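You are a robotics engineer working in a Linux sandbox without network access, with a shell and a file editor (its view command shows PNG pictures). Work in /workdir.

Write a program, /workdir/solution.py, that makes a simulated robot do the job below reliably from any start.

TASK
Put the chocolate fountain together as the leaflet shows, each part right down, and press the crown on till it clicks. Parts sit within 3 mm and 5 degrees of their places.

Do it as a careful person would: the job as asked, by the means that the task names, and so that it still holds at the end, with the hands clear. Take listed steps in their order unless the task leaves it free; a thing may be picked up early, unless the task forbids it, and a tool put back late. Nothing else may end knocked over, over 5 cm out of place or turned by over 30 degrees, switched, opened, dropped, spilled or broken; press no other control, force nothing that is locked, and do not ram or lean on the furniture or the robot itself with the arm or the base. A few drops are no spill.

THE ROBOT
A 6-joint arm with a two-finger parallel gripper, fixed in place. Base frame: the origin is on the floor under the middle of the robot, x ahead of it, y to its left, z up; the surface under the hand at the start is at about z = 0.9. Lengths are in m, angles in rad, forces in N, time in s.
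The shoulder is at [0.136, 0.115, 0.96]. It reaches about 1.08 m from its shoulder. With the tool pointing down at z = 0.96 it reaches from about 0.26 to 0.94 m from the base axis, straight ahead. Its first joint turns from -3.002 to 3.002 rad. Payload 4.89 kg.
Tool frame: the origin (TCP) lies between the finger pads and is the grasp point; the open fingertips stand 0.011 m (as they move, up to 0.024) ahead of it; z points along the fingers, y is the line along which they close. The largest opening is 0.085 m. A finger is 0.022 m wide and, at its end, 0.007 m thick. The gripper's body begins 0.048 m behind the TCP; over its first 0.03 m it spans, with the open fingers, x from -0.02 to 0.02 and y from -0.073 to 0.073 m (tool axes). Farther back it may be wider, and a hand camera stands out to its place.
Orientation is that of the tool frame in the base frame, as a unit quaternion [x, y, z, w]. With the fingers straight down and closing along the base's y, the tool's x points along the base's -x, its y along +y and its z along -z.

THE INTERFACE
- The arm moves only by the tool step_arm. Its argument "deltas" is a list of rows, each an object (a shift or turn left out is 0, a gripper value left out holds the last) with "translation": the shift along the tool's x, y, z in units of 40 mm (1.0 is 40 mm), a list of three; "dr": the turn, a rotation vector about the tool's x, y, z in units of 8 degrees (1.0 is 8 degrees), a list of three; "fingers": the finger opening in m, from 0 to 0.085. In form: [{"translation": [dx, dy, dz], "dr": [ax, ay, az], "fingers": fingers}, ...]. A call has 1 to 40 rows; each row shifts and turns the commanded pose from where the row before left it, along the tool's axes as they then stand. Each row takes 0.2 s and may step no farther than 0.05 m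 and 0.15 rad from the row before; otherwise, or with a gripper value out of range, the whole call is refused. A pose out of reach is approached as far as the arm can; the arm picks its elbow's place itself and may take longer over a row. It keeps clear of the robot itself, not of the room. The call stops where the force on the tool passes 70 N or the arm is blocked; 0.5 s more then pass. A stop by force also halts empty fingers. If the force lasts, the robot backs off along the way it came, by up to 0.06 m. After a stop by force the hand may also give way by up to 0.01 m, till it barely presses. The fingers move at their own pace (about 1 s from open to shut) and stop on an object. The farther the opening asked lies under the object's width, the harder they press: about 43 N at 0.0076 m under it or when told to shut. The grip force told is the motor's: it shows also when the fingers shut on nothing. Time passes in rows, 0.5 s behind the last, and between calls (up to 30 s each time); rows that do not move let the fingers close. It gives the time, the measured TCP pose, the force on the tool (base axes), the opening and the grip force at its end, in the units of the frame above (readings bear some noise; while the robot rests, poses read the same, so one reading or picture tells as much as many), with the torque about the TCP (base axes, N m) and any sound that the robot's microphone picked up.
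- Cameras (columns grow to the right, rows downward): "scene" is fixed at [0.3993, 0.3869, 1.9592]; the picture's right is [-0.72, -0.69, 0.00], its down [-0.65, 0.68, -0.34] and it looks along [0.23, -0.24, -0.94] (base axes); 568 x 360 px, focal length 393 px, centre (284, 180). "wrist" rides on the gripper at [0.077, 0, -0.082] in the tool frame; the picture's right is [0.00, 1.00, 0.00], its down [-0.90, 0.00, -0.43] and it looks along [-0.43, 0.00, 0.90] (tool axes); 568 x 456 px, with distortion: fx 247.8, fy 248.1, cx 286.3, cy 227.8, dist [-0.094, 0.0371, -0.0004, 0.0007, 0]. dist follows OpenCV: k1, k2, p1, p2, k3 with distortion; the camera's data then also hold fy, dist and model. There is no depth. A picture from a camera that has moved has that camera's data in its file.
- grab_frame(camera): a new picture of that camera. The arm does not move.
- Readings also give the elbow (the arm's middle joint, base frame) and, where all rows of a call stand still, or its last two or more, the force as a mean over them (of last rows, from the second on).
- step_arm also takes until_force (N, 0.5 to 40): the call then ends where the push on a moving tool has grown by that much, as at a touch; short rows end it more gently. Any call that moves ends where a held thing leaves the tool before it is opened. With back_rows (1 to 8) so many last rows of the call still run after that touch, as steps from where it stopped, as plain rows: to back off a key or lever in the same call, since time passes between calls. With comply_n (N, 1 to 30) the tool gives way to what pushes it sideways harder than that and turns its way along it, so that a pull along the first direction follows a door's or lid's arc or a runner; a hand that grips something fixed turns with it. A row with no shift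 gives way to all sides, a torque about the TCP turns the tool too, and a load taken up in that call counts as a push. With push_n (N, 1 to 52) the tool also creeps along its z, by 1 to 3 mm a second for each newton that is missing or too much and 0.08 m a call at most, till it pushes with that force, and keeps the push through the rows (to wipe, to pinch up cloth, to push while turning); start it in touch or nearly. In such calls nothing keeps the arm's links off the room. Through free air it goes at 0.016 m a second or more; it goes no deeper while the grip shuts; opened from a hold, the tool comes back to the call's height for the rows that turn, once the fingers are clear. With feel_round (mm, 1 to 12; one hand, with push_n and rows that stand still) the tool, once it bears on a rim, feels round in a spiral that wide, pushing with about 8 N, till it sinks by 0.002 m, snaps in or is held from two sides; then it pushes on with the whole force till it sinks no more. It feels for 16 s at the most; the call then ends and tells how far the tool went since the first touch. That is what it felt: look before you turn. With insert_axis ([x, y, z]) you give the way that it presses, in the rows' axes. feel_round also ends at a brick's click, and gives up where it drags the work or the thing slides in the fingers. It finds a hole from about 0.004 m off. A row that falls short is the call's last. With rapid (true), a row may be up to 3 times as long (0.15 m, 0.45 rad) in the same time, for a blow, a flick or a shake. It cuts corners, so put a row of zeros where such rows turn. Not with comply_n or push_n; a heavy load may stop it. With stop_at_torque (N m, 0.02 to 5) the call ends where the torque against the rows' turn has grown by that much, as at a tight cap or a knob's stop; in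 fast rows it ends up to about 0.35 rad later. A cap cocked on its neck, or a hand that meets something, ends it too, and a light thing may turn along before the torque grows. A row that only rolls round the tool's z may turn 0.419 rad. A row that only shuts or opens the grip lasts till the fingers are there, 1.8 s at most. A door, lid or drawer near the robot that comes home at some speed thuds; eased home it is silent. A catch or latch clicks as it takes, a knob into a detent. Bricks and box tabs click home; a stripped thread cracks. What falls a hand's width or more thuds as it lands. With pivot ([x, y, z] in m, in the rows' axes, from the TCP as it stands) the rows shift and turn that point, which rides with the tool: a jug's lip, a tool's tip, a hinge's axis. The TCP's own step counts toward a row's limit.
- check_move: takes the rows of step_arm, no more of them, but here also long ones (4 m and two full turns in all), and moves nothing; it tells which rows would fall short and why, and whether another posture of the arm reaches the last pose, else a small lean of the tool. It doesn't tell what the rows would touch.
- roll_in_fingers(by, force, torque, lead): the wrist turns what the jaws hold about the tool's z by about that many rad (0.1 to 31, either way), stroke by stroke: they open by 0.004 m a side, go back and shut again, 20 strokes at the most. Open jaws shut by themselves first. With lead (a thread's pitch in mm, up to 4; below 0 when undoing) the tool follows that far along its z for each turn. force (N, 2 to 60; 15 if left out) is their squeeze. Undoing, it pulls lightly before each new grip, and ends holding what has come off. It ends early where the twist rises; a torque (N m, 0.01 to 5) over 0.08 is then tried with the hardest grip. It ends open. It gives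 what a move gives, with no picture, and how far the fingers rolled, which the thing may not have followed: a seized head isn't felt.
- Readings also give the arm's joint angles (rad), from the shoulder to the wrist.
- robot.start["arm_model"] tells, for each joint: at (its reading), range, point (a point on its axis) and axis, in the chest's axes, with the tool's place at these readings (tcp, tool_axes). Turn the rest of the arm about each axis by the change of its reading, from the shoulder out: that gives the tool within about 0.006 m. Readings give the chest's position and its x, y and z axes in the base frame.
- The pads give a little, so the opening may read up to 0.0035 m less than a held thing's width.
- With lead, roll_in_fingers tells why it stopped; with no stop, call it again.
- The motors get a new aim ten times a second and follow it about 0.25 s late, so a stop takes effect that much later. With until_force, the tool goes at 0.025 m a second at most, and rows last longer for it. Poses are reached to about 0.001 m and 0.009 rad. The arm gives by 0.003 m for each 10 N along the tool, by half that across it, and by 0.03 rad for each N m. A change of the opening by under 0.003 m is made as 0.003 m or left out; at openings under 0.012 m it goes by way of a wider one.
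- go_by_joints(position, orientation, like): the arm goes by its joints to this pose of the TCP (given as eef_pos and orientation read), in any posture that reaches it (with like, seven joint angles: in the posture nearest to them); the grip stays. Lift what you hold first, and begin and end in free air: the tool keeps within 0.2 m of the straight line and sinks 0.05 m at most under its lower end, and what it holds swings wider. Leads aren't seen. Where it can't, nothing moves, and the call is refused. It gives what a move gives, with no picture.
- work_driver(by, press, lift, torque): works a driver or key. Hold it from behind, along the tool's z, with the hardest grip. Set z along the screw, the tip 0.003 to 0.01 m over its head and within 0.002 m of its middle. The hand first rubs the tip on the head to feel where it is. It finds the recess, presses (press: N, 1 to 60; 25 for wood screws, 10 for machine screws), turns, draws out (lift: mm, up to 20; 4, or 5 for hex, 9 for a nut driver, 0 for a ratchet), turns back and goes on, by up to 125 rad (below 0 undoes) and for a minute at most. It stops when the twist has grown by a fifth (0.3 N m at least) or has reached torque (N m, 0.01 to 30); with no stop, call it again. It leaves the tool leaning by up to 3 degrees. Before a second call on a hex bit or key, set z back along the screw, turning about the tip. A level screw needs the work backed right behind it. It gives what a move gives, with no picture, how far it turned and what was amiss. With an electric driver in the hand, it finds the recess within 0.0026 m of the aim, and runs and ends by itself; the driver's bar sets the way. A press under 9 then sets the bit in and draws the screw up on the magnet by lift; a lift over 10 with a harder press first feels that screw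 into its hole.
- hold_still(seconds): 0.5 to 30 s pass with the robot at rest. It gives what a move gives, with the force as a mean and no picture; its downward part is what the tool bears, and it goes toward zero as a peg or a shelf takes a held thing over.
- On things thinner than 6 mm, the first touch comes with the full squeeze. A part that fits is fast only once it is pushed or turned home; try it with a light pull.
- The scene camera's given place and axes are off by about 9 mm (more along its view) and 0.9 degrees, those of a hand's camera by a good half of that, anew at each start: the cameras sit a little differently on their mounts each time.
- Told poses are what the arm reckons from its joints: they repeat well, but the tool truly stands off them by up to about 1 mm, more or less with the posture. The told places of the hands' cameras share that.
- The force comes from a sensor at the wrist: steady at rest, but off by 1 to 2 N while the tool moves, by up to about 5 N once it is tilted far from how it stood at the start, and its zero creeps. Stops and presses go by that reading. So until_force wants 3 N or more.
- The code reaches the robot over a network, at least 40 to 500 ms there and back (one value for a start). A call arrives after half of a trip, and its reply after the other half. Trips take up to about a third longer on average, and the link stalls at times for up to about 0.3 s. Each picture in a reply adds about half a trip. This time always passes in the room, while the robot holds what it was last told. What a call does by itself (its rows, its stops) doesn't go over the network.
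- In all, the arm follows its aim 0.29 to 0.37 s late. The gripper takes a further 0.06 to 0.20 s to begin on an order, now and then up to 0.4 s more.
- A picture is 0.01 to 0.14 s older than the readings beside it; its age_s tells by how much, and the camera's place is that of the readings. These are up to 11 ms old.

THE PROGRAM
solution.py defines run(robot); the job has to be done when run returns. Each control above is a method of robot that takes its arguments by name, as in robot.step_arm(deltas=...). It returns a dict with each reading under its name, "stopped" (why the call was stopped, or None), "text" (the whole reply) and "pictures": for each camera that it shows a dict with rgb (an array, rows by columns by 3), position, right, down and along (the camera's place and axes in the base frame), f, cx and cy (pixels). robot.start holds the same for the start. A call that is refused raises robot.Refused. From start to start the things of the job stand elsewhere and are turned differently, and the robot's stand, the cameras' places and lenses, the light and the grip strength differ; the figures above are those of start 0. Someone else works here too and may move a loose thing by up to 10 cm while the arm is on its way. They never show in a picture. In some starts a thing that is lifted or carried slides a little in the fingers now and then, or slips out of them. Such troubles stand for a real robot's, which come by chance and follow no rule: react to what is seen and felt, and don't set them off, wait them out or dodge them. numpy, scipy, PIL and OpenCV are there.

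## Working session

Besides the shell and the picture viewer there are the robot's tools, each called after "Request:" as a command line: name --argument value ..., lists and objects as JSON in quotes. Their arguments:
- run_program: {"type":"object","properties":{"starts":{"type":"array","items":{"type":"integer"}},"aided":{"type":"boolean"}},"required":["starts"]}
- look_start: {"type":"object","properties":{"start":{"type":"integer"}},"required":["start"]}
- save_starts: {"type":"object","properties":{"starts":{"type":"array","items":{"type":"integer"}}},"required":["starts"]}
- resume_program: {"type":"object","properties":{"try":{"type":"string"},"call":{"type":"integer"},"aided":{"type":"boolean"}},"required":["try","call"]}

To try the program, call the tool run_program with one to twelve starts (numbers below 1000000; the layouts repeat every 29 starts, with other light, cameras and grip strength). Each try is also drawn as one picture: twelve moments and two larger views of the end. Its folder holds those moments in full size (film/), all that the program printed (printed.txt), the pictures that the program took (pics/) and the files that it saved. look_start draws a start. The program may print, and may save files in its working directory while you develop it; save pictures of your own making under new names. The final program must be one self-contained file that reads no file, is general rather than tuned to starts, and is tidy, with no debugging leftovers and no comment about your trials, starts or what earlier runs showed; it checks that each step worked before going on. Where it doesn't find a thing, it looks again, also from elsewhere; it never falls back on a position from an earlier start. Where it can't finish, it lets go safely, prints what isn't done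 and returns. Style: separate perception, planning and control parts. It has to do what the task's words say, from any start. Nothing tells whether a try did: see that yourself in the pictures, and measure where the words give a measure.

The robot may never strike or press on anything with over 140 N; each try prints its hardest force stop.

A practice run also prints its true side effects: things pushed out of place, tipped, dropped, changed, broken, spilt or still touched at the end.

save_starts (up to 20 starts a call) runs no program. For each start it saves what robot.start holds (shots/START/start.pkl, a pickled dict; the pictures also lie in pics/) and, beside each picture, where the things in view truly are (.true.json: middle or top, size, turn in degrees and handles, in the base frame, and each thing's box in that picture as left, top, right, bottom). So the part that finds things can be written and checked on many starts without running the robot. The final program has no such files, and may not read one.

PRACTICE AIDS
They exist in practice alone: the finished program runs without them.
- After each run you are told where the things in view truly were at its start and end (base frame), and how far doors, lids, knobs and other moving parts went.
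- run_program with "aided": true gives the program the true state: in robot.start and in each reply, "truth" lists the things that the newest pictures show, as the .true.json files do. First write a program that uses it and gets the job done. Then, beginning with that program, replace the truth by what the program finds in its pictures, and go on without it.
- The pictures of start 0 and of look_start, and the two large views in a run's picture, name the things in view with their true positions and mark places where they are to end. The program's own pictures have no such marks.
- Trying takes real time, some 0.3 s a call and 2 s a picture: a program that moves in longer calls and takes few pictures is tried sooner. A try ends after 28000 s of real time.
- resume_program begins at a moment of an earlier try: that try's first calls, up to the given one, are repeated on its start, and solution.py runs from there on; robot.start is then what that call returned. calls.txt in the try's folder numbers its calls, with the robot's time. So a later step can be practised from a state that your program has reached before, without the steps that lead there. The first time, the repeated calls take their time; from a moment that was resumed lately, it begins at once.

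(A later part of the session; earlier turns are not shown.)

```bash
cd /workdir; cat /tmp/bash_jobs.1000/668e6531dcda/rc 2>/dev/null; tail -30 /tmp/bash_jobs.1000/668e6531dcda/stdout; tail -5 /tmp/bash_jobs.1000/668e6531dcda/stderr; ps aux | grep t13 | head; wc -l src/*.py; ls; nproc
```

```text
agent    12820  0.0  0.0   4320  2632 ?        S    12:46   0:00 grep t13
  268 src/10_models.py
  485 src/20_perception.py
  496 src/30_planning.py
   98 src/40_control.py
  557 src/50_task.py
 1904 total
build.sh
dev
lib0.py
pics
runs
shots
solution.py
src
start0
tmp
2
```

```bash
cd /workdir; cat src/10_models.py src/20_perception.py
```

```text
"""Assemble the chocolate fountain as its leaflet shows.

Every part is a body of revolution.  Its outline is fitted to the edges in the wrist
camera's pictures, grips and paths are planned against a model of the arm, and each
part is lowered onto its place by sight and by feel.  Lengths are in m unless told.
"""
from dataclasses import dataclass, field, replace
from itertools import product

import cv2
import numpy as np
from scipy import ndimage
from scipy.spatial.transform import Rotation

MM = 1e-3
DEG = np.pi / 180
UP = np.array([0.0, 0.0, 1.0])
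COUNTER_Z = 0.9
MAT_Z = COUNTER_Z + 8 * MM


class Trouble(Exception):
    """A step did not go as planned."""


# ======================================================================== geometry

def norm(v):
    return np.linalg.norm(v, axis=-1)


def unit(v):
    return v / np.maximum(norm(v), 1e-12)[..., None]


def turn(rotvec):
    return Rotation.from_rotvec(rotvec).as_matrix()


def rotvec_of(matrix):
    return Rotation.from_matrix(matrix).as_rotvec()


def angle_between(a, b):
    return np.arctan2(norm(np.cross(a, b)), np.dot(a, b))


def shortest_turn(a, b):
    """The smallest rotation that takes direction a to direction b."""
    across = np.cross(a, b)
    if norm(across) < 1e-9:
        across = np.cross(a, np.eye(3)[np.argmin(np.abs(a))])
    return turn(unit(across) * angle_between(a, b))


def heading(azimuth):
    return np.array([np.cos(azimuth), np.sin(azimuth), 0.0])


def across(vector, axis):
    """The part of a vector that lies across an axis."""
    return vector - np.dot(vector, axis) * axis


@dataclass(frozen=True)
class Pose:
    """A place p and axes R (as columns)."""
    p: np.ndarray
    R: np.ndarray

    def shifted(self, by):
        return Pose(self.p + by, self.R)


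def tool_axes(azimuth, lean):
    """Fingers down with the camera facing `azimuth`, then leant that way by `lean`.

    A negative lean brings the camera over the grasp point, a positive one lowers it.
    """
    return turn(azimuth * UP) @ turn([0, -lean, 0]) @ np.diag([-1.0, 1.0, -1.0])


# ======================================================================== the parts

class Shape:
    """A body of revolution: a closed profile of (radius, height[, mark]) in mm.

    Corners and flanks show in a picture where they form an outline.  Marks: 'c' is a
    crease that shows from any side, 'x' a corner and 'f' a flank that is of no use.
    """

    def __init__(self, name, profile, rests=(0,)):
        self.name = name
        self.corners = np.array([p[:2] for p in profile], float) * MM
        self.marks = [p[2] if len(p) > 2 else "" for p in profile]
        self.runs = np.roll(self.corners, -1, axis=0) - self.corners
        self.normals = unit(self.runs)[:, ::-1] * [1, -1]
        self.radius, self.height = self.corners.max(axis=0)
        self.rests = [tilt * DEG for tilt in rests]
        solid = np.zeros((800, 440), np.uint8)
        cv2.fillPoly(solid, [np.int32((self.corners / MM + [0, 110]) * 16)], 1, shift=3)
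        self._distance = ((ndimage.distance_transform_edt(1 - solid)
                           - ndimage.distance_transform_edt(solid)) * 0.5 * MM)

    def distance(self, radius, height):
        """How far points lie from the surface; far points read too near."""
        row = np.clip(np.rint((height / MM + 110) * 2), 0, 799).astype(int)
        col = np.clip(np.rint(radius / MM * 2), 0, 439).astype(int)
        return self._distance[row, col]

    def depth_under_middle(self, tilt):
        """How far the lowest point lies under the middle, at a tilt."""
        radius, height = self.corners.T
        return np.max(radius * np.sin(tilt) - (height - self.height / 2) * np.cos(tilt))

    def hides(self, points, eye):
        """Which points (own axes) this shape hides from the eye."""
        length = norm(eye - points)[:, None]
        ray = (eye - points) / length
        rise = np.where(np.abs(self.runs[:, 1]) < 1e-6, 1e-6, self.runs[:, 1])
        slope = self.runs[:, 0] / rise
        above = points[:, 2:] - self.corners[:, 1]
        r0, r1 = self.corners[:, 0] + slope * above, slope * ray[:, 2:]
        a = (ray[:, :2] ** 2).sum(1, keepdims=True) - r1 ** 2
        b = (ray[:, :2] * points[:, :2]).sum(1, keepdims=True) - r0 * r1
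        c = (points[:, :2] ** 2).sum(1, keepdims=True) - r0 ** 2
        meets = b * b > a * c
        root = np.sqrt(np.maximum(b * b - a * c, 0))
        hidden = np.zeros(len(points), bool)
        for sign in (-1, 1):
            t = (-b + sign * root) / np.where(np.abs(a) < 1e-12, 1e-12, a)
            share = (above + t * ray[:, 2:]) / rise
            hidden |= (meets & (t > 0.8 * MM) & (t < length) & (share >= 0) & (share <= 1)).any(1)
        return hidden

    def edges(self, eye, spacing):
        """Points on the edges that the eye sees and their tangents, in own axes."""
        far, bearing = np.hypot(eye[0], eye[1]), np.arctan2(eye[1], eye[0])
        found = []
        for i, ((radius, height), mark) in enumerate(zip(self.corners, self.marks)):
            before, after = self.normals[i - 1], self.normals[i]
            if radius > 0 and "x" not in mark:
                t = np.linspace(0, 2 * np.pi, max(12, int(2 * np.pi * radius / spacing)), False)
                faces = [n[0] * (far * np.cos(t) - radius) + n[1] * (eye[2] - height) > 0
                         for n in (before, after)]
                convex = before[0] * after[1] > before[1] * after[0]
                t = t[(faces[0] != faces[1]) & convex | faces[0] & faces[1] & ("c" in mark)]
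                out = np.stack([np.cos(t + bearing), np.sin(t + bearing), 0 * t], 1)
                normal = unit(before + after)
                found.append((out * radius + height * UP, out[:, [1, 0, 2]] * [-1, 1, 0],
                              out * normal[0] + normal[1] * UP))
            run = self.runs[i]
            if norm(run) > 2.5 * MM and after[0] > 1e-3 and "f" not in mark:
                cosine = (radius * after[0] - after[1] * (eye[2] - height)) / (after[0] * far + 1e-12)
                if abs(cosine) < 1:
                    count = max(1, int(norm(run) / spacing))
                    along = self.corners[i] + (np.arange(count)[:, None] + 0.5) / count * run
                    for side in (-1, 1):
                        plane = np.array([heading(bearing + side * np.arccos(cosine)), UP])
                        found.append((along @ plane, np.tile(unit(run) @ plane, (count, 1)),
                                      np.tile(after @ plane, (count, 1))))
        points, tangents, normals = (np.concatenate(x) for x in zip(*found))
        seen = ~self.hides(points + normals * 0.1 * MM, eye)
        return points[seen], tangents[seen]


def tier_shape(name, radius, height, bore):
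    """A dome under a collar that is 12 mm long and 3 mm thick."""
    collar, dome = bore + 3, height - 11
    arc = [(collar + (radius - collar) * np.cos(t), dome * np.sin(t))
           for t in np.array([12, 30, 50, 70]) * DEG]
    return Shape(name, [(radius - 2, 0, "x"), (radius, 0, "c"), *arc, (collar, dome, "c"),
                        (collar, height - 1.2), (collar - 1.2, height, "x"),
                        (bore, height, "c"), (bore, dome - 1)], rests=(0, 10, 180))


BASE = Shape("base", [
    (0, 0), (67, 0), (70, 5), (69.3, 16), (65, 38), (58, 66), (54, 70, "c"), (16, 70, "c"),
    (16, 79.5), (13.7, 82), (3.3, 82, "x"), (3.3, 99.7), (2, 101), (0, 101)])
BASIN = Shape("basin", [
    (16.5, 0), (64.5, 0), (87, 32.6), (87, 35, "c"), (84, 35, "x"), (62, 3, "x"), (19.5, 3, "c"),
    (19.5, 16.6), (18.3, 18, "x"), (16.5, 18, "c")], rests=(0, 8))
AUGER = Shape("auger", [
    (0, 0), (8.5, 0), (8.5, 22), (4, 27, "xf"), (4, 28, "xf"), (9.7, 28, "xf"), (9.7, 135, "x"),
    (4, 135, "x"), (4, 152, "c"), (0, 152)], rests=(0, 90))
LOWER_TOWER = Shape("lower tower", [
    (20, 0), (23, 0), (23, 52.6, "x"), (26, 52.6), (26, 55, "c"), (23, 55, "x"), (23, 88.6),
    (21.8, 90, "x"), (20, 90, "c")], rests=(0, 90, 180))
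UPPER_TOWER = Shape("upper tower", [
    (12.5, 0), (18.3, 0), (19.5, 1.2), (19.5, 14, "x"), (23, 14, "c"), (23, 22, "c"), (19, 22, "x"),
    (19, 60.8), (17.8, 62, "x"), (16, 62, "x"), (16, 96.8), (14.8, 98, "x"), (12.5, 98, "c")],
    rests=(0, 95, 180))
LARGE_TIER = tier_shape("large tier", 64, 35, 23.5)
MEDIUM_TIER = tier_shape("medium tier", 52, 32, 19.5)
SMALL_TIER = tier_shape("small tier", 40, 29, 16.5)
CROWN = Shape("crown", [
    (16.5, 0), (19.3, 0), (19.3, 11, "x"), (26, 22, "c"), (23, 22, "c"), (12.5, 13, "c"),
    (12.5, 10), (16.5, 10, "x")], rests=(0, 20, 180, 74))
SHAPES = (BASE, BASIN, LARGE_TIER, MEDIUM_TIER, SMALL_TIER, LOWER_TOWER, UPPER_TOWER, CROWN, AUGER)


@dataclass(frozen=True)
class Body:
    """A shape at a place: the middle of its foot and its axis.

    These are in the base frame, or in the tool's frame for a body that is held.
    """
    shape: Shape
    foot: np.ndarray
    axis: np.ndarray
    held: bool = False

    def at(self, height):
        return self.foot + height * self.axis

    @property
    def middle(self):
        return self.at(self.shape.height / 2)

    @property
    def top(self):
        return self.at(self.shape.height)

    @property
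    def tilt(self):
        return angle_between(self.axis, UP)

    @property
    def lies(self):
        return 45 * DEG < self.tilt < 135 * DEG

    def shifted(self, by):
        return replace(self, foot=self.foot + by)

    def in_room(self, tool):
        if not self.held:
            return self
        return Body(self.shape, tool.p + tool.R @ self.foot, tool.R @ self.axis)

    def in_hand(self, tool):
        return Body(self.shape, (self.foot - tool.p) @ tool.R, self.axis @ tool.R, held=True)

    def distance(self, points):
        offset = points - self.foot
        height = offset @ self.axis
        radius = np.sqrt(np.maximum((offset ** 2).sum(-1) - height ** 2, 0))
        return self.shape.distance(radius, height)


# ======================================================================== the hand

def fingertip(opening):
    """How far the fingertips stand ahead of the TCP; they advance as they close."""
    link = 57 * MM
    return 11 * MM + link * (np.sqrt(1 - (opening / 2 / link - 0.103) ** 2) - 0.767)


def hand_prisms(opening):
    """Convex blocks that cover the gripper: (half width in x, outline in y and z), in mm."""
    y, z = opening / 2 / MM, fingertip(opening) / MM
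    blocks = [(11, [(y, z), (y + 7.5, z), (y + 7.5, z - 38), (y, z - 38)]),
              (9, [(y + 7, z - 4), (y + 13, z - 6), (y + 17, z - 40), (y + 7, z - 40)]),
              (15, [(y + 3, z - 38), (y + 27, z - 35), (y + 34, z - 46), (y + 3, z - 50)]),
              (20, [(y + 1, z - 46), (y + 30, z - 46), (70, -66), (6, -80)]),
              (22, [(0, -48), (38, -48), (38, -80), (0, -80)]),
              (38, [(0, -68), (34, -68), (34, -85), (0, -85)])]
    return [np.array([(x, side * a, b) for x in (-half, half) for a, b in outline]) * MM
            for half, outline in blocks for side in (-1, 1)]


# ======================================================================== perception

class Mount:
    """How the wrist camera truly sits: a shift and a turn in its own axes."""

    def __init__(self):
        self.error = np.zeros(6)
        self.spread = np.array([6 * MM] * 3 + [0.7 * DEG] * 3)


class View:
    """A picture with its camera, and the hand as it stood."""

    def __init__(self, picture, mount, tool=None, opening=None):
        self.mount, self.tool = mount, tool
        self.told = Pose(np.array(picture["position"], float), Rotation.from_matrix(
            np.array([picture[k] for k in ("right", "down", "along")]).T).as_matrix())
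        self.focal = np.array([picture["f"], picture.get("fy", picture["f"])])
        self.centre = np.array([picture["cx"], picture["cy"]])
        self.lens = picture.get("dist", np.zeros(5))
        self.image = cv2.GaussianBlur(np.float32(picture["rgb"]), (0, 0), 0.6)
        self.opening = opening
        self.update()
        gx, gy = (cv2.Sobel(self.image, cv2.CV_32F, *d, scale=1 / 8) for d in ((1, 0), (0, 1)))
        xx, yy, xy = ((a * b).mean(2) for a, b in ((gx, gx), (gy, gy), (gx, gy)))
        self.grain = np.sqrt(np.percentile(xx + yy, 25))
        self.sharp = np.dstack([xx - yy, 2 * xy]) / (xx + yy + 4 + 9 * self.grain ** 2)[..., None]
        self.broad = cv2.GaussianBlur(self.sharp, (0, 0), 1.2)
        self.busy = ndimage.maximum_filter(np.sqrt(xx + yy), 15) > 8 + 2 * self.grain
        self.grey = ndimage.maximum_filter(self.image.min(2) > 0.75 * self.image.max(2), 7)
        self.white = cv2.GaussianBlur(self.image.min(2), (0, 0), 1.0)

    def update(self):
        """Apply the mount's error, and blank out the gripper."""
        error = self.mount.error
        self.eye = self.told.p + self.told.R @ error[:3]
        self.axes = self.told.R @ turn(error[3:])
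        blocked = np.zeros(self.image.shape[:2], np.uint8)
        if self.tool is not None:
            for prism in hand_prisms(self.opening):
                corners = np.clip(self.project(self.tool.p + prism @ self.tool.R.T), -4000, 4000)
                cv2.fillConvexPoly(blocked, cv2.convexHull(np.int32(np.rint(corners))), 1)
        blocked[[0, -1]] = blocked[:, [0, -1]] = 1
        self.free = cv2.dilate(blocked, np.ones((7, 7), np.uint8)) == 0

    def project(self, points):
        local = (points - self.eye) @ self.axes
        depth = np.maximum(local[..., 2], 5 * MM)
        x, y = local[..., 0] / depth, local[..., 1] / depth
        k1, k2, p1, p2 = self.lens[:4]
        r2 = np.minimum(x * x + y * y, 3)
        gain = 1 + k1 * r2 + k2 * r2 * r2
        return np.stack([x * gain + 2 * p1 * x * y + p2 * (r2 + 2 * x * x),
                         y * gain + p1 * (r2 + 2 * y * y) + 2 * p2 * x * y], -1) * self.focal + self.centre

    def pixels(self, uv):
        """Row and column indices, kept inside the picture."""
        rows, cols = self.free.shape
        return (np.clip(np.rint(uv[..., 1]), 0, rows - 1).astype(int),
                np.clip(np.rint(uv[..., 0]), 0, cols - 1).astype(int))

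    @staticmethod
    def sample(image, uv):
        uv = np.float32(uv)
        return cv2.remap(image, uv[..., 0], uv[..., 1], cv2.INTER_CUBIC, borderMode=cv2.BORDER_REPLICATE)


@dataclass
class Outline:
    """A body's edge points in a view."""
    points: np.ndarray      # base frame
    uv: np.ndarray          # in the picture
    normal: np.ndarray      # across the edge, in the picture
    gain: np.ndarray        # pixels along the normal for a shift of the point


def outline(view, body, others=(), spacing=3.0, cropped=True):
    """The edge points of a body that a view shows, about `spacing` pixels apart."""
    body = body.in_room(view.tool)
    axes = shortest_turn(UP, body.axis)
    step = spacing * norm(view.eye - body.middle) / view.focal[0]
    points, tangents = body.shape.edges((view.eye - body.foot) @ axes, step)
    points, tangents = body.foot + points @ axes.T, tangents @ axes.T
< truncated lines 354-455 >
...dd(mount_columns, np.eye(6), -mount.error * calibrate,
            1 / (mount.spread * (1 if calibrate else 1e-5)) ** 2)
        sideways = [shortest_turn(UP, body.axis)[:, :2] for body in bodies]
        for i, (guess, body) in enumerate(zip(guesses, bodies)):
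            own = 5 * i + np.arange(5)
            add(own[:3], np.eye(3), guess.body.at(guess.pivot) - body.at(guess.pivot),
                np.ones(3) / np.square(guess.shift))
            add(own[3:], sideways[i], guess.body.axis - body.axis, np.ones(3) / np.square(guess.tilt))
            for view in views:
                edge = outline(view, body, [*bodies, *others])
                if not len(edge.uv):
                    continue
                offset, weight = find_edges(view, edge, reach)
                frame = view.tool.R if body.held else np.eye(3)
                moment = np.cross(edge.points - body.in_room(view.tool).at(guess.pivot), edge.gain)
                jacobian = np.hstack([
                    edge.gain @ frame, moment @ frame @ np.cross(body.axis, sideways[i].T).T,
                    -edge.gain @ view.told.R, -np.cross(edge.points - view.eye, edge.gain) @ view.axes])
                add(np.r_[own, mount_columns], jacobian, offset, _robust(weight, offset, reach))
        step = np.linalg.solve(normal_matrix, pull)
        for i, (guess, body) in enumerate(zip(guesses, bodies)):
            axis = unit(body.axis + sideways[i] @ step[5 * i + 3:5 * i + 5])
            foot = body.at(guess.pivot) + step[5 * i:5 * i + 3] - guess.pivot * axis
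            bodies[i] = replace(body, foot=foot, axis=axis)
        if calibrate:
            mount.error = mount.error + step[-6:]
            for view in views:
                view.update()
    return bodies


def calibrate(base, views):
    """Find the camera's mount from views of the base from many sides; gives the base."""
    mount, best = views[0].mount, (-1.0, None, None)
    for offset in sorted(product((0, -7 * MM, 7 * MM), repeat=3), key=np.count_nonzero):
        mount.error = np.r_[offset, 0, 0, 0]
        for view in views:
            view.update()
        start = Guess(base.shifted(views[0].told.R @ offset), 10 * MM, pivot=BASE.height / 2)
        found, = fit([start], views, reaches=(10, 8, 6, 6, 4, 4, 3, 2, 2, 1.5), calibrate=True)
        best = max(best, (support(found, views), found, mount.error), key=lambda item: item[0])
        if best[0] > 0.8:
            break
    mount.error = best[2]
    for view in views:
        view.update()
    return best[1]


# ------------------------------------------------------------------------ finding things

SURE, PLAUSIBLE = 0.55, 0.42    # support


@dataclass(frozen=True)
class Mat:
    """The draining mat; its x points away from the robot, across its short side."""
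    centre: np.ndarray
    azimuth: float
    half = np.array([0.16, 0.39])

    @property
    def axes(self):
        return turn(self.azimuth * UP)[:2, :2]

    def local(self, points):
        return (points[..., :2] - self.centre) @ self.axes

    def point(self, x, y, z=MAT_Z):
        return np.append(self.centre + self.axes @ [x, y], z)

    def inset(self, points):
        """How far inside the edge points lie."""
        return (self.half - np.abs(self.local(points))).min(-1)


def resting(body, mat, shift=4 * MM):
    """The guess for a loose body: it stands flat if it is on end and well on the mat."""
    half, axis = body.shape.height / 2, UP * np.sign(body.axis[2])
    level = 2 * DEG if body.shape is BASE else 12 * DEG     # the base may have a foot off the mat
    if (angle_between(body.axis, axis) < level and mat.inset(body.middle) > 12 * MM
            and abs(body.middle[2] - half - MAT_Z) < 5 * MM):
        flat = Body(body.shape, np.append(body.middle[:2], MAT_Z + half) - half * axis, axis)
        return Guess(flat, np.array([shift, shift, 0.2 * MM]), (1 if body.shape is AUGER else 0.1) * DEG)
    return Guess(body, shift, 5 * DEG, body.shape.height / 2)


def _plan_grid(z, pitch):
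    """Points all over the counter within the arm's reach."""
    x, y = np.meshgrid(np.arange(0.25, 1.15, pitch), np.arange(-0.9, 1.0, pitch), indexing="ij")
    return np.dstack([x, y, np.full_like(x, z)])


def _mean_over(views, points, value):
    """For each point, the mean of value(view, pixels) over the views that show it."""
    total, seen = np.zeros(points.shape[:-1]), np.zeros(points.shape[:-1])
    for view in views:
        index = view.pixels(view.project(points))
        free = view.free[index] & ((points - view.eye) @ view.axes[:, 2] > 0)
        total += free * value(view, index)
        seen += free
    return total / np.maximum(seen, 1)


def _blueness(view, index):
    red, green, blue = np.moveaxis(view.image[index] + 1, -1, 0)
    return np.clip(np.log(blue / red), 0, 0.3) / 0.3 * (green > 1.04 * red) * (blue > 0.95 * green) * (blue > 45)


def _redness(view, index):
    red, green, blue = np.moveaxis(view.image[index] + 1, -1, 0)
    return (red > 1.9 * green) & (blue > 0.62 * green) & (red > 60)


def find_mat(views, pitch=4 * MM):
    """Where a rectangle of the mat's size covers the most blue, or None."""
    grid = _plan_grid(MAT_Z, pitch)
    blue = np.float32(_mean_over(views, grid, _blueness))
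    offsets = np.moveaxis(np.mgrid[-110:111, -110:111], 0, -1) * pitch
    best = (0.25, None)
    for azimuth in np.arange(-15, 15.1, 0.5) * DEG:
        inside = np.float32(np.clip(Mat(np.zeros(2), azimuth).inset(offsets) / pitch + 0.5, 0, 1))
        cover = cv2.filter2D(blue, -1, inside / inside.sum(), borderType=cv2.BORDER_CONSTANT)
        if cover.max() > best[0]:
            best = (cover.max(), Mat(grid[cover > cover.max() - 5e-4][:, :2].mean(0), azimuth))
    return best[1]


def red_spots(views, mat):
    """Places round the largest red patch near the mat, where the base may stand."""
    grid = _plan_grid(MAT_Z + 0.06, 4 * MM)
    near = (mat.inset(grid) > -0.2) & (mat.local(grid)[..., 0] < mat.half[0])
    red = ndimage.gaussian_filter(_mean_over(views, grid, _redness) * near, 9)
    peak = grid[np.unravel_index(np.argmax(red), red.shape)]
    return grid[(norm(grid - peak) < 0.07) & (red.max() > 0.25)][:, :2]


def busy_spots(views, mat, known, margin):
    """Places on and round the mat with edges near them that no known body explains."""
    spots = _plan_grid(MAT_Z + 0.015, 4 * MM).reshape(-1, 3)
    (x, y), (deep, wide) = mat.local(spots).T, mat.half
    spots = spots[(x > -deep - margin - 0.1) & (x < deep + 0.02) & (np.abs(y) < wide + margin)]
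    for body in known:
        if body.tilt < 45 * DEG:
            spots = spots[norm(spots[:, :2] - body.middle[:2]) > min(body.shape.radius, BASE.radius)]
        else:
            spots = spots[body.distance(spots) > 8 * MM]
    return spots[_mean_over(views, spots, lambda view, index: view.busy[index]) > 0.45][:, :2]


def _shifted_evidence(view, edge, shifts):
    """How well an outline lies on the picture's edges at each of many shifts: (sums, counts)."""
    index = view.pixels(view.project(edge.points + shifts[:, None]))
    free = view.free[index]
    return ((view.broad[index] * _doubled(edge.normal)).sum(-1) * free).sum(1), free.sum(1)


def _evidence(view, shape, axis, feet):
    """A quick, coarse support for a shape at many places close together: (sums, counts)."""
    if shape is AUGER:
        return _streak(view, feet, axis)
    sample = Body(shape, feet.mean(0), axis)
    edge = outline(view, sample, spacing=4 + shape.radius / 0.015, cropped=False)
    return _shifted_evidence(view, edge, feet - sample.foot)


def _scan(shape, axis, spots, views, mat, keep):
    """The best few places for a shape that rests with its axis one way: (score, body)."""
    floor = np.interp(mat.inset(spots), [-0.01, 0.01], [COUNTER_Z, MAT_Z])
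    feet = np.c_[spots, floor + shape.depth_under_middle(angle_between(axis, UP))] - axis * shape.height / 2
    _, tiles = np.unique(np.floor(spots / 0.07) @ [1, 1000], return_inverse=True)
    total, count = np.zeros(len(spots)), np.zeros(len(spots))
    for tile, view in product(range(tiles.max() + 1), views):
        members = np.flatnonzero(tiles == tile)
        if view.free[view.pixels(view.project(feet[members] + axis * shape.height / 2))].any():
            sums, counts = _evidence(view, shape, axis, feet[members])
            total[members] += sums
            count[members] += counts
    score, best = total / (count + 15), []
    for _ in range(keep):
        i = np.argmax(score)
        best.append((score[i], Body(shape, feet[i], axis)))
        score[norm(spots - spots[i]) < 0.015] = -1
    return best


def detect(shape, tilts, spots, views, mat, known):
    """Search the spots for a shape that rests at one of the tilts; gives (support, body)."""
    best = (0.0, None)
    for tilt in tilts:
        ways = max(1, int(np.sin(tilt) * np.pi * max(shape.height, 2 * shape.radius) / (6 * MM)))
        places = spots
        if ways > 1:
            middles = np.c_[spots, np.full(len(spots), MAT_Z + 0.015)]
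            places = spots[_mean_over(views, middles, lambda view, index: view.grey[index]) > 0.45]
        if not len(places):
            continue
        axes = [np.sin(tilt) * heading(2 * np.pi * k / ways) + np.cos(tilt) * UP for k in range(ways)]
        hits = [hit for axis in axes for hit in _scan(shape, axis, places, views, mat, 4 if ways == 1 else 3)]
        for _, body in sorted(hits, key=lambda hit: -hit[0])[:10]:
            body, = fit([Guess(body, 6 * MM, 8 * DEG, shape.height / 2)], views, known, (4, 3, 3, 2, 2, 1.5))
            if abs(body.middle[2] - shape.depth_under_middle(body.tilt) - MAT_Z + 4 * MM) < 12 * MM:
                best = max(best, (support(body, views, known), body), key=lambda hit: hit[0])
        if best[0] > SURE:
            break
    return best


def find_parts(shapes, views, mat, known, margin):
    """The bodies found for some of the shapes: first those that stand, then the rest."""
    found = {}
    for standing, shape in product((True, False), shapes):
        if shape not in found:
            others = [*known, *found.values()]
            score, body = detect(shape, shape.rests[:1] if standing else shape.rests,
                                 busy_spots(views, mat, others, margin), views, mat, others)
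            print('     detect', shape.name, standing, round(score, 2))  # dbg
            if score > (SURE if standing else PLAUSIBLE):
                found[shape] = body
    return found


def _likeliest(shape, axes, points, pivot, views, frame):
    """The ten best bodies with one of the axes and their pivot at one of the points of a frame."""
    hits = []
    for axis in axes:
        feet = points - pivot * axis
        sums, counts = np.sum([_evidence(view, shape, frame.R @ axis, frame.p + feet @ frame.R.T)
                               for view in views], axis=0)
        score = sums / (counts + 15)
        hits += [(score[i], Body(shape, feet[i], axis)) for i in np.argsort(-score)[:2]]
    return [body for _, body in sorted(hits, key=lambda hit: -hit[0])[:10]]


def find_in_hand(held, pivot, view, others):
    """Where a part is between the pads, in which it may have slid and turned: (support, body)."""
    side = np.cross([0, 1, 0], held.axis)
    slides = np.array([a * held.axis + b * side for a, b in product(np.arange(-32, 9, 2), np.arange(-9, 10))]) * MM
    points = held.at(pivot) + slides[slides @ held.axis > pivot - held.shape.height - 8 * MM]
    axes = [turn([0, tilt, 0]) @ held.axis for tilt in np.arange(-20 * DEG, 20 * DEG, 1.2 * MM / max(pivot, 30 * MM))]
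    hits = []
    for body in [held, *_likeliest(held.shape, axes, points, pivot, [view], view.tool)]:
        leeway = np.array([1.5, 0.5, 1.5])
        found, = fit([Guess(replace(body, held=True), leeway * MM, leeway * DEG, pivot)],
                     [view], others, (3, 2, 2, 1.5, 1.5))
        hits.append((support(found, [view], others), found))
    best = max(hits, key=lambda hit: hit[0])
    return hits[0] if hits[0][0] > 0.88 * best[0] else best


def find_askew(near, rise, views, others):
    """Where a part is that may hang or lean, up to `rise` over a body: (support, body)."""
    pivot = near.shape.height / 2
    points = near.middle + np.array(list(product((-3, 0, 3), (-3, 0, 3), np.arange(0, rise / MM, 2.5)))) * MM
    axes = [shortest_turn(UP, near.axis) @ turn(tilt * heading(azimuth)) @ UP for tilt in np.arange(0, 31, 6) * DEG
            for azimuth in np.linspace(0, 2 * np.pi, 1 + int(tilt / DEG), False)]
    starts = _likeliest(near.shape, axes, points, pivot, views, Pose(np.zeros(3), np.eye(3)))
    bodies = [fit([Guess(body, 4 * MM, 5 * DEG, pivot)], views, others)[0] for body in [near, *starts]]
    return max(((support(body, views, others), body) for body in bodies), key=lambda hit: hit[0])


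def find_stack(stack, views, others, span, pitch):
    """The stack, which may have been shifted sideways by up to `span`: (support, bodies)."""
    def settled(shift):
        for reach in (3, 2, 1.5, 1.5):
            bodies = [body.shifted(shift) for body in stack]
            normal_matrix, pull = np.eye(2) / (3 * MM) ** 2, np.zeros(2)
            for view, body in product(views, bodies):
                edge = outline(view, body, [*bodies, *others])
                if len(edge.uv):
                    offset, weight = find_edges(view, edge, reach)
                    weight = _robust(weight, offset, reach)
                    normal_matrix += edge.gain[:, :2].T @ (edge.gain[:, :2] * weight[:, None])
                    pull += edge.gain[:, :2].T @ (weight * offset)
            shift = shift + np.append(np.linalg.solve(normal_matrix, pull), 0)
        bodies = [body.shifted(shift) for body in stack]
        return joint_support(bodies, views, others) - 0.1 * norm(shift) / span, bodies

    shifts = np.array([(x, y, 0) for x, y in product(np.arange(-span, span + pitch / 2, pitch), repeat=2)])
    score = np.zeros(len(shifts))
    for view, body in product(views, stack):
        edge = outline(view, body, [*stack, *others])
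        score += np.concatenate([_shifted_evidence(view, edge, some)[0] for some in np.array_split(shifts, 16)])
    peaks = [np.zeros(3)]
    for _ in range(3):
        peaks.append(shifts[np.argmax(score)])
        score[norm(shifts - peaks[-1]) < 2.5 * pitch] = -np.inf
    return max(map(settled, peaks), key=lambda hit: hit[0])


def is_gone(body, views, others):
    """Whether views that should show most of a body show nothing of it."""
    views = [view for view in views if len(outline(view, body, others).uv)
             > max(30, 0.7 * len(outline(view, body, cropped=False).uv))]
    if not views:
        return False
    body, = fit([Guess(body, 2 * MM, 2 * DEG, body.shape.height / 2)], views, others)
    print('     seen', body.shape.name, round(support(body, views, others), 2))  # dbg
    return support(body, views, others) < 0.3
```

```bash
cd /workdir; kill -- -$(cat /tmp/bash_jobs.1000/668e6531dcda/pid); sleep 1; ps aux | grep t13 | head -3; sed -n 84,192p src/20_perception.py; cat dev/t13.py; free -m
```

```text
agent    12860  0.0  0.0   4320  2608 ?        S    12:48   0:00 grep t13
    points, tangents = body.shape.edges((view.eye - body.foot) @ axes, step)
    points, tangents = body.foot + points @ axes.T, tangents @ axes.T
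    uv = view.project(points)
    slope = np.stack([view.project(points + 1e-5 * e) - uv for e in np.eye(3)], -1) / 1e-5
    along = np.einsum("nij,nj->ni", slope, tangents)
    normal = unit(along)[:, ::-1] * [1, -1]
    keep = norm(along) * step > 0.25 * spacing
    if cropped:
        keep &= view.free[view.pixels(uv)]
    for other in others:
        other = other.in_room(view.tool)
        if other.shape is not body.shape and keep.any() and _may_hide(other, body, view.eye):
            axes = shortest_turn(UP, other.axis)
            keep &= ~other.shape.hides((points - other.foot) @ axes, (view.eye - other.foot) @ axes)
    return Outline(points[keep], uv[keep], normal[keep], np.einsum("ni,nij->nj", normal, slope)[keep])


def _may_hide(other, body, eye):
    sizes = [np.arcsin(min(1.0, np.hypot(b.shape.radius, b.shape.height / 2) / norm(b.middle - eye)))
             for b in (other, body)]
    return angle_between(other.middle - eye, body.middle - eye) < sum(sizes)


def find_edges(view, edge, reach):
    """How far along its normal each point's edge lies, and how much that counts."""
    steps = np.arange(-reach - 4, reach + 4.01, 0.5)
    line = edge.uv[:, None] + steps[:, None] * edge.normal[:, None]
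    tangent = edge.normal[:, None, ::-1] * [1, -1]
    profile = sum(view.sample(view.image, line + k * tangent) for k in (-1, 0, 1)) / 3
    slope = profile[:, 2:] - profile[:, :-2]
    strength = norm(slope) / np.sqrt(3)
    crisp = strength - norm(ndimage.uniform_filter1d(slope, 13, axis=1)) / np.sqrt(3)
    strength, crisp = strength[:, 6:-6], crisp[:, 7:-7]
    steps = steps[6:-6]
    left, here, right = strength[:, :-2], strength[:, 1:-1], strength[:, 2:]
    merit = np.where((here >= right) & (here > left),
                     np.sqrt(np.maximum(crisp, 0)) * np.exp(-(steps[2:-2] / reach) ** 2), 0)
    index = np.arange(len(merit)), merit.argmax(1)
    left, here, right = left[index], here[index], right[index]
    offset = steps[2:-2][index[1]] + 0.25 * (left - right) / np.minimum(left - 2 * here + right, -1e-6)
    weight = np.clip((crisp[index] - 1 - 2 * view.grain) / 12, 0, 1) * (merit[index] > 0)
    return np.where(weight > 0, offset, 0), weight


def _robust(weight, offset, reach):
    """Weights for a least-squares fit that count far edges less."""
    return weight / (1 + (4 * offset / reach) ** 2) / (0.5 * reach) ** 2


def _doubled(normal):
    """A direction with its angle doubled, so that its sign does not count."""
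    return np.stack([normal[:, 0] ** 2 - normal[:, 1] ** 2, 2 * normal[:, 0] * normal[:, 1]], 1)


def _streak(view, feet, axis):
    """How much whiter than both its sides the middle line of augers is: (sums, counts)."""
    line = feet[:, None] + np.linspace(0.05, 0.95, 20)[:, None] * AUGER.height * axis
    aside = unit(np.cross(line - view.eye, axis)) * 1.5 * AUGER.radius
    middle, left, right = (view.pixels(view.project(line + k * aside)) for k in (0, -1, 1))
    step = view.white[middle] - np.maximum(view.white[left], view.white[right])
    return (np.clip(step / 25, -1, 1) * view.free[middle]).sum(1), view.free[middle].sum(1)


def joint_support(bodies, views, others=()):
    """How well the pictures bear out some bodies: about 0 for not at all, up to 1."""
    total, count = 0.0, 0
    for view, body in product(views, bodies):
        edge = outline(view, body, [*bodies, *others])
        if len(edge.uv):
            total += (view.sample(view.sharp, edge.uv[None])[0] * _doubled(edge.normal)).sum()
            count += len(edge.uv)
        if body.shape is AUGER and len(bodies) == 1:
            placed = body.in_room(view.tool)
            sums, counts = _streak(view, placed.foot[None], placed.axis)
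            total, count = total + sums[0], count + counts[0]
    return total / (count + 12)


def support(body, views, others=()):
    return joint_support([body], views, others)


@dataclass
class Guess:
    """A body with how far its point at height `pivot`, and its axis, may be off."""
    body: Body
    shift: object = 5 * MM
    tilt: object = 5 * DEG
    pivot: float = 0.0


def fit(guesses, views, others=(), reaches=(4, 3, 2, 2, 1.5), calibrate=False):
    """Move the bodies, and the camera's mount if asked, till their edges lie on the pictures'."""
    bodies = [guess.body for guess in guesses]
    mount, size = views[0].mount, 5 * len(bodies) + 6
    for reach in reaches:
        normal_matrix, pull = np.zeros((size, size)), np.zeros(size)

        def add(columns, jacobian, wanted, weight):
            normal_matrix[np.ix_(columns, columns)] += jacobian.T @ (jacobian * weight[:, None])
            pull[columns] += jacobian.T @ (weight * wanted)

        mount_columns = np.arange(size - 6, size)
        add(mount_columns, np.eye(6), -mount.error * calibrate,
            1 / (mount.spread * (1 if calibrate else 1e-5)) ** 2)
        sideways = [shortest_turn(UP, body.axis)[:, :2] for body in bodies]
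        for i, (guess, body) in enumerate(zip(guesses, bodies)):
            own = 5 * i + np.arange(5)
            add(own[:3], np.eye(3), guess.body.at(guess.pivot) - body.at(guess.pivot),
from logs import *
import re
from multiprocessing import Pool
def one(run):
    out=[]
    start,log,views,scene=load(run)
    m=re.search(r'mount \[(.*)\]',open(f'/workdir/runs/{run}/dbg.txt').read())
    views[0].mount.error=np.array(m.group(1).split(),float)/[1e3,1e3,1e3,57.3,57.3,57.3]
    for v in views: v.update()
    prev={}
    for v in views[::2]:
        if v.opening<0.08: continue
        T=[t for t in v.truth or [] if t['name'] in NAMES]
        B=[S.Body(NAMES[t['name']],np.array(t['centre'])-S.UP*np.cos(t['tilt']*S.DEG)*NAMES[t['name']].height/2,S.UP*(1 if t['tilt']<90 else -1)) for t in T if t['tilt'] in(0,180)]
        for b in B:
            if np.pi not in b.shape.rests or b.middle[2]>0.96 or np.linalg.norm(v.eye-b.middle)>0.31: continue
            if len(S.outline(v,b,B).uv)<0.9*len(S.outline(v,b,cropped=False).uv): continue
            sc=[]
            for c in (b,S.Body(b.shape,b.top,-b.axis)):
                f,=S.fit([S.Guess(c,np.array([4,4,.2])*1e-3,.1*S.DEG)],[v],B,(6,4,3,2,2,1.5)); sc.append(S.support(f,[v],B))
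            out.append((b.shape.name,int(b.axis[2]),*sc))
    return out
R=['019_start7','019_start1','019_start20','018_start1','018_start7','014_start10','014_start17','014_start20','014_start25','013_start14','013_start13','016_start47']
res=sum(Pool(4).map(one,R),[])
for k in sorted({r[:2] for r in res}):
    a=np.array([r[2:] for r in res if r[:2]==k]); d=a[:,0]-a[:,1]
    print(k,len(a),'true',np.percentile(a[:,0],[0,10,50]),'false',np.percentile(a[:,1],[50,90,100]),'diff',np.percentile(d,[0,10,50]))
               total        used        free      shared  buff/cache   available
Mem:            3984         291        3778          13          78        3693
Swap:              0           0           0
```

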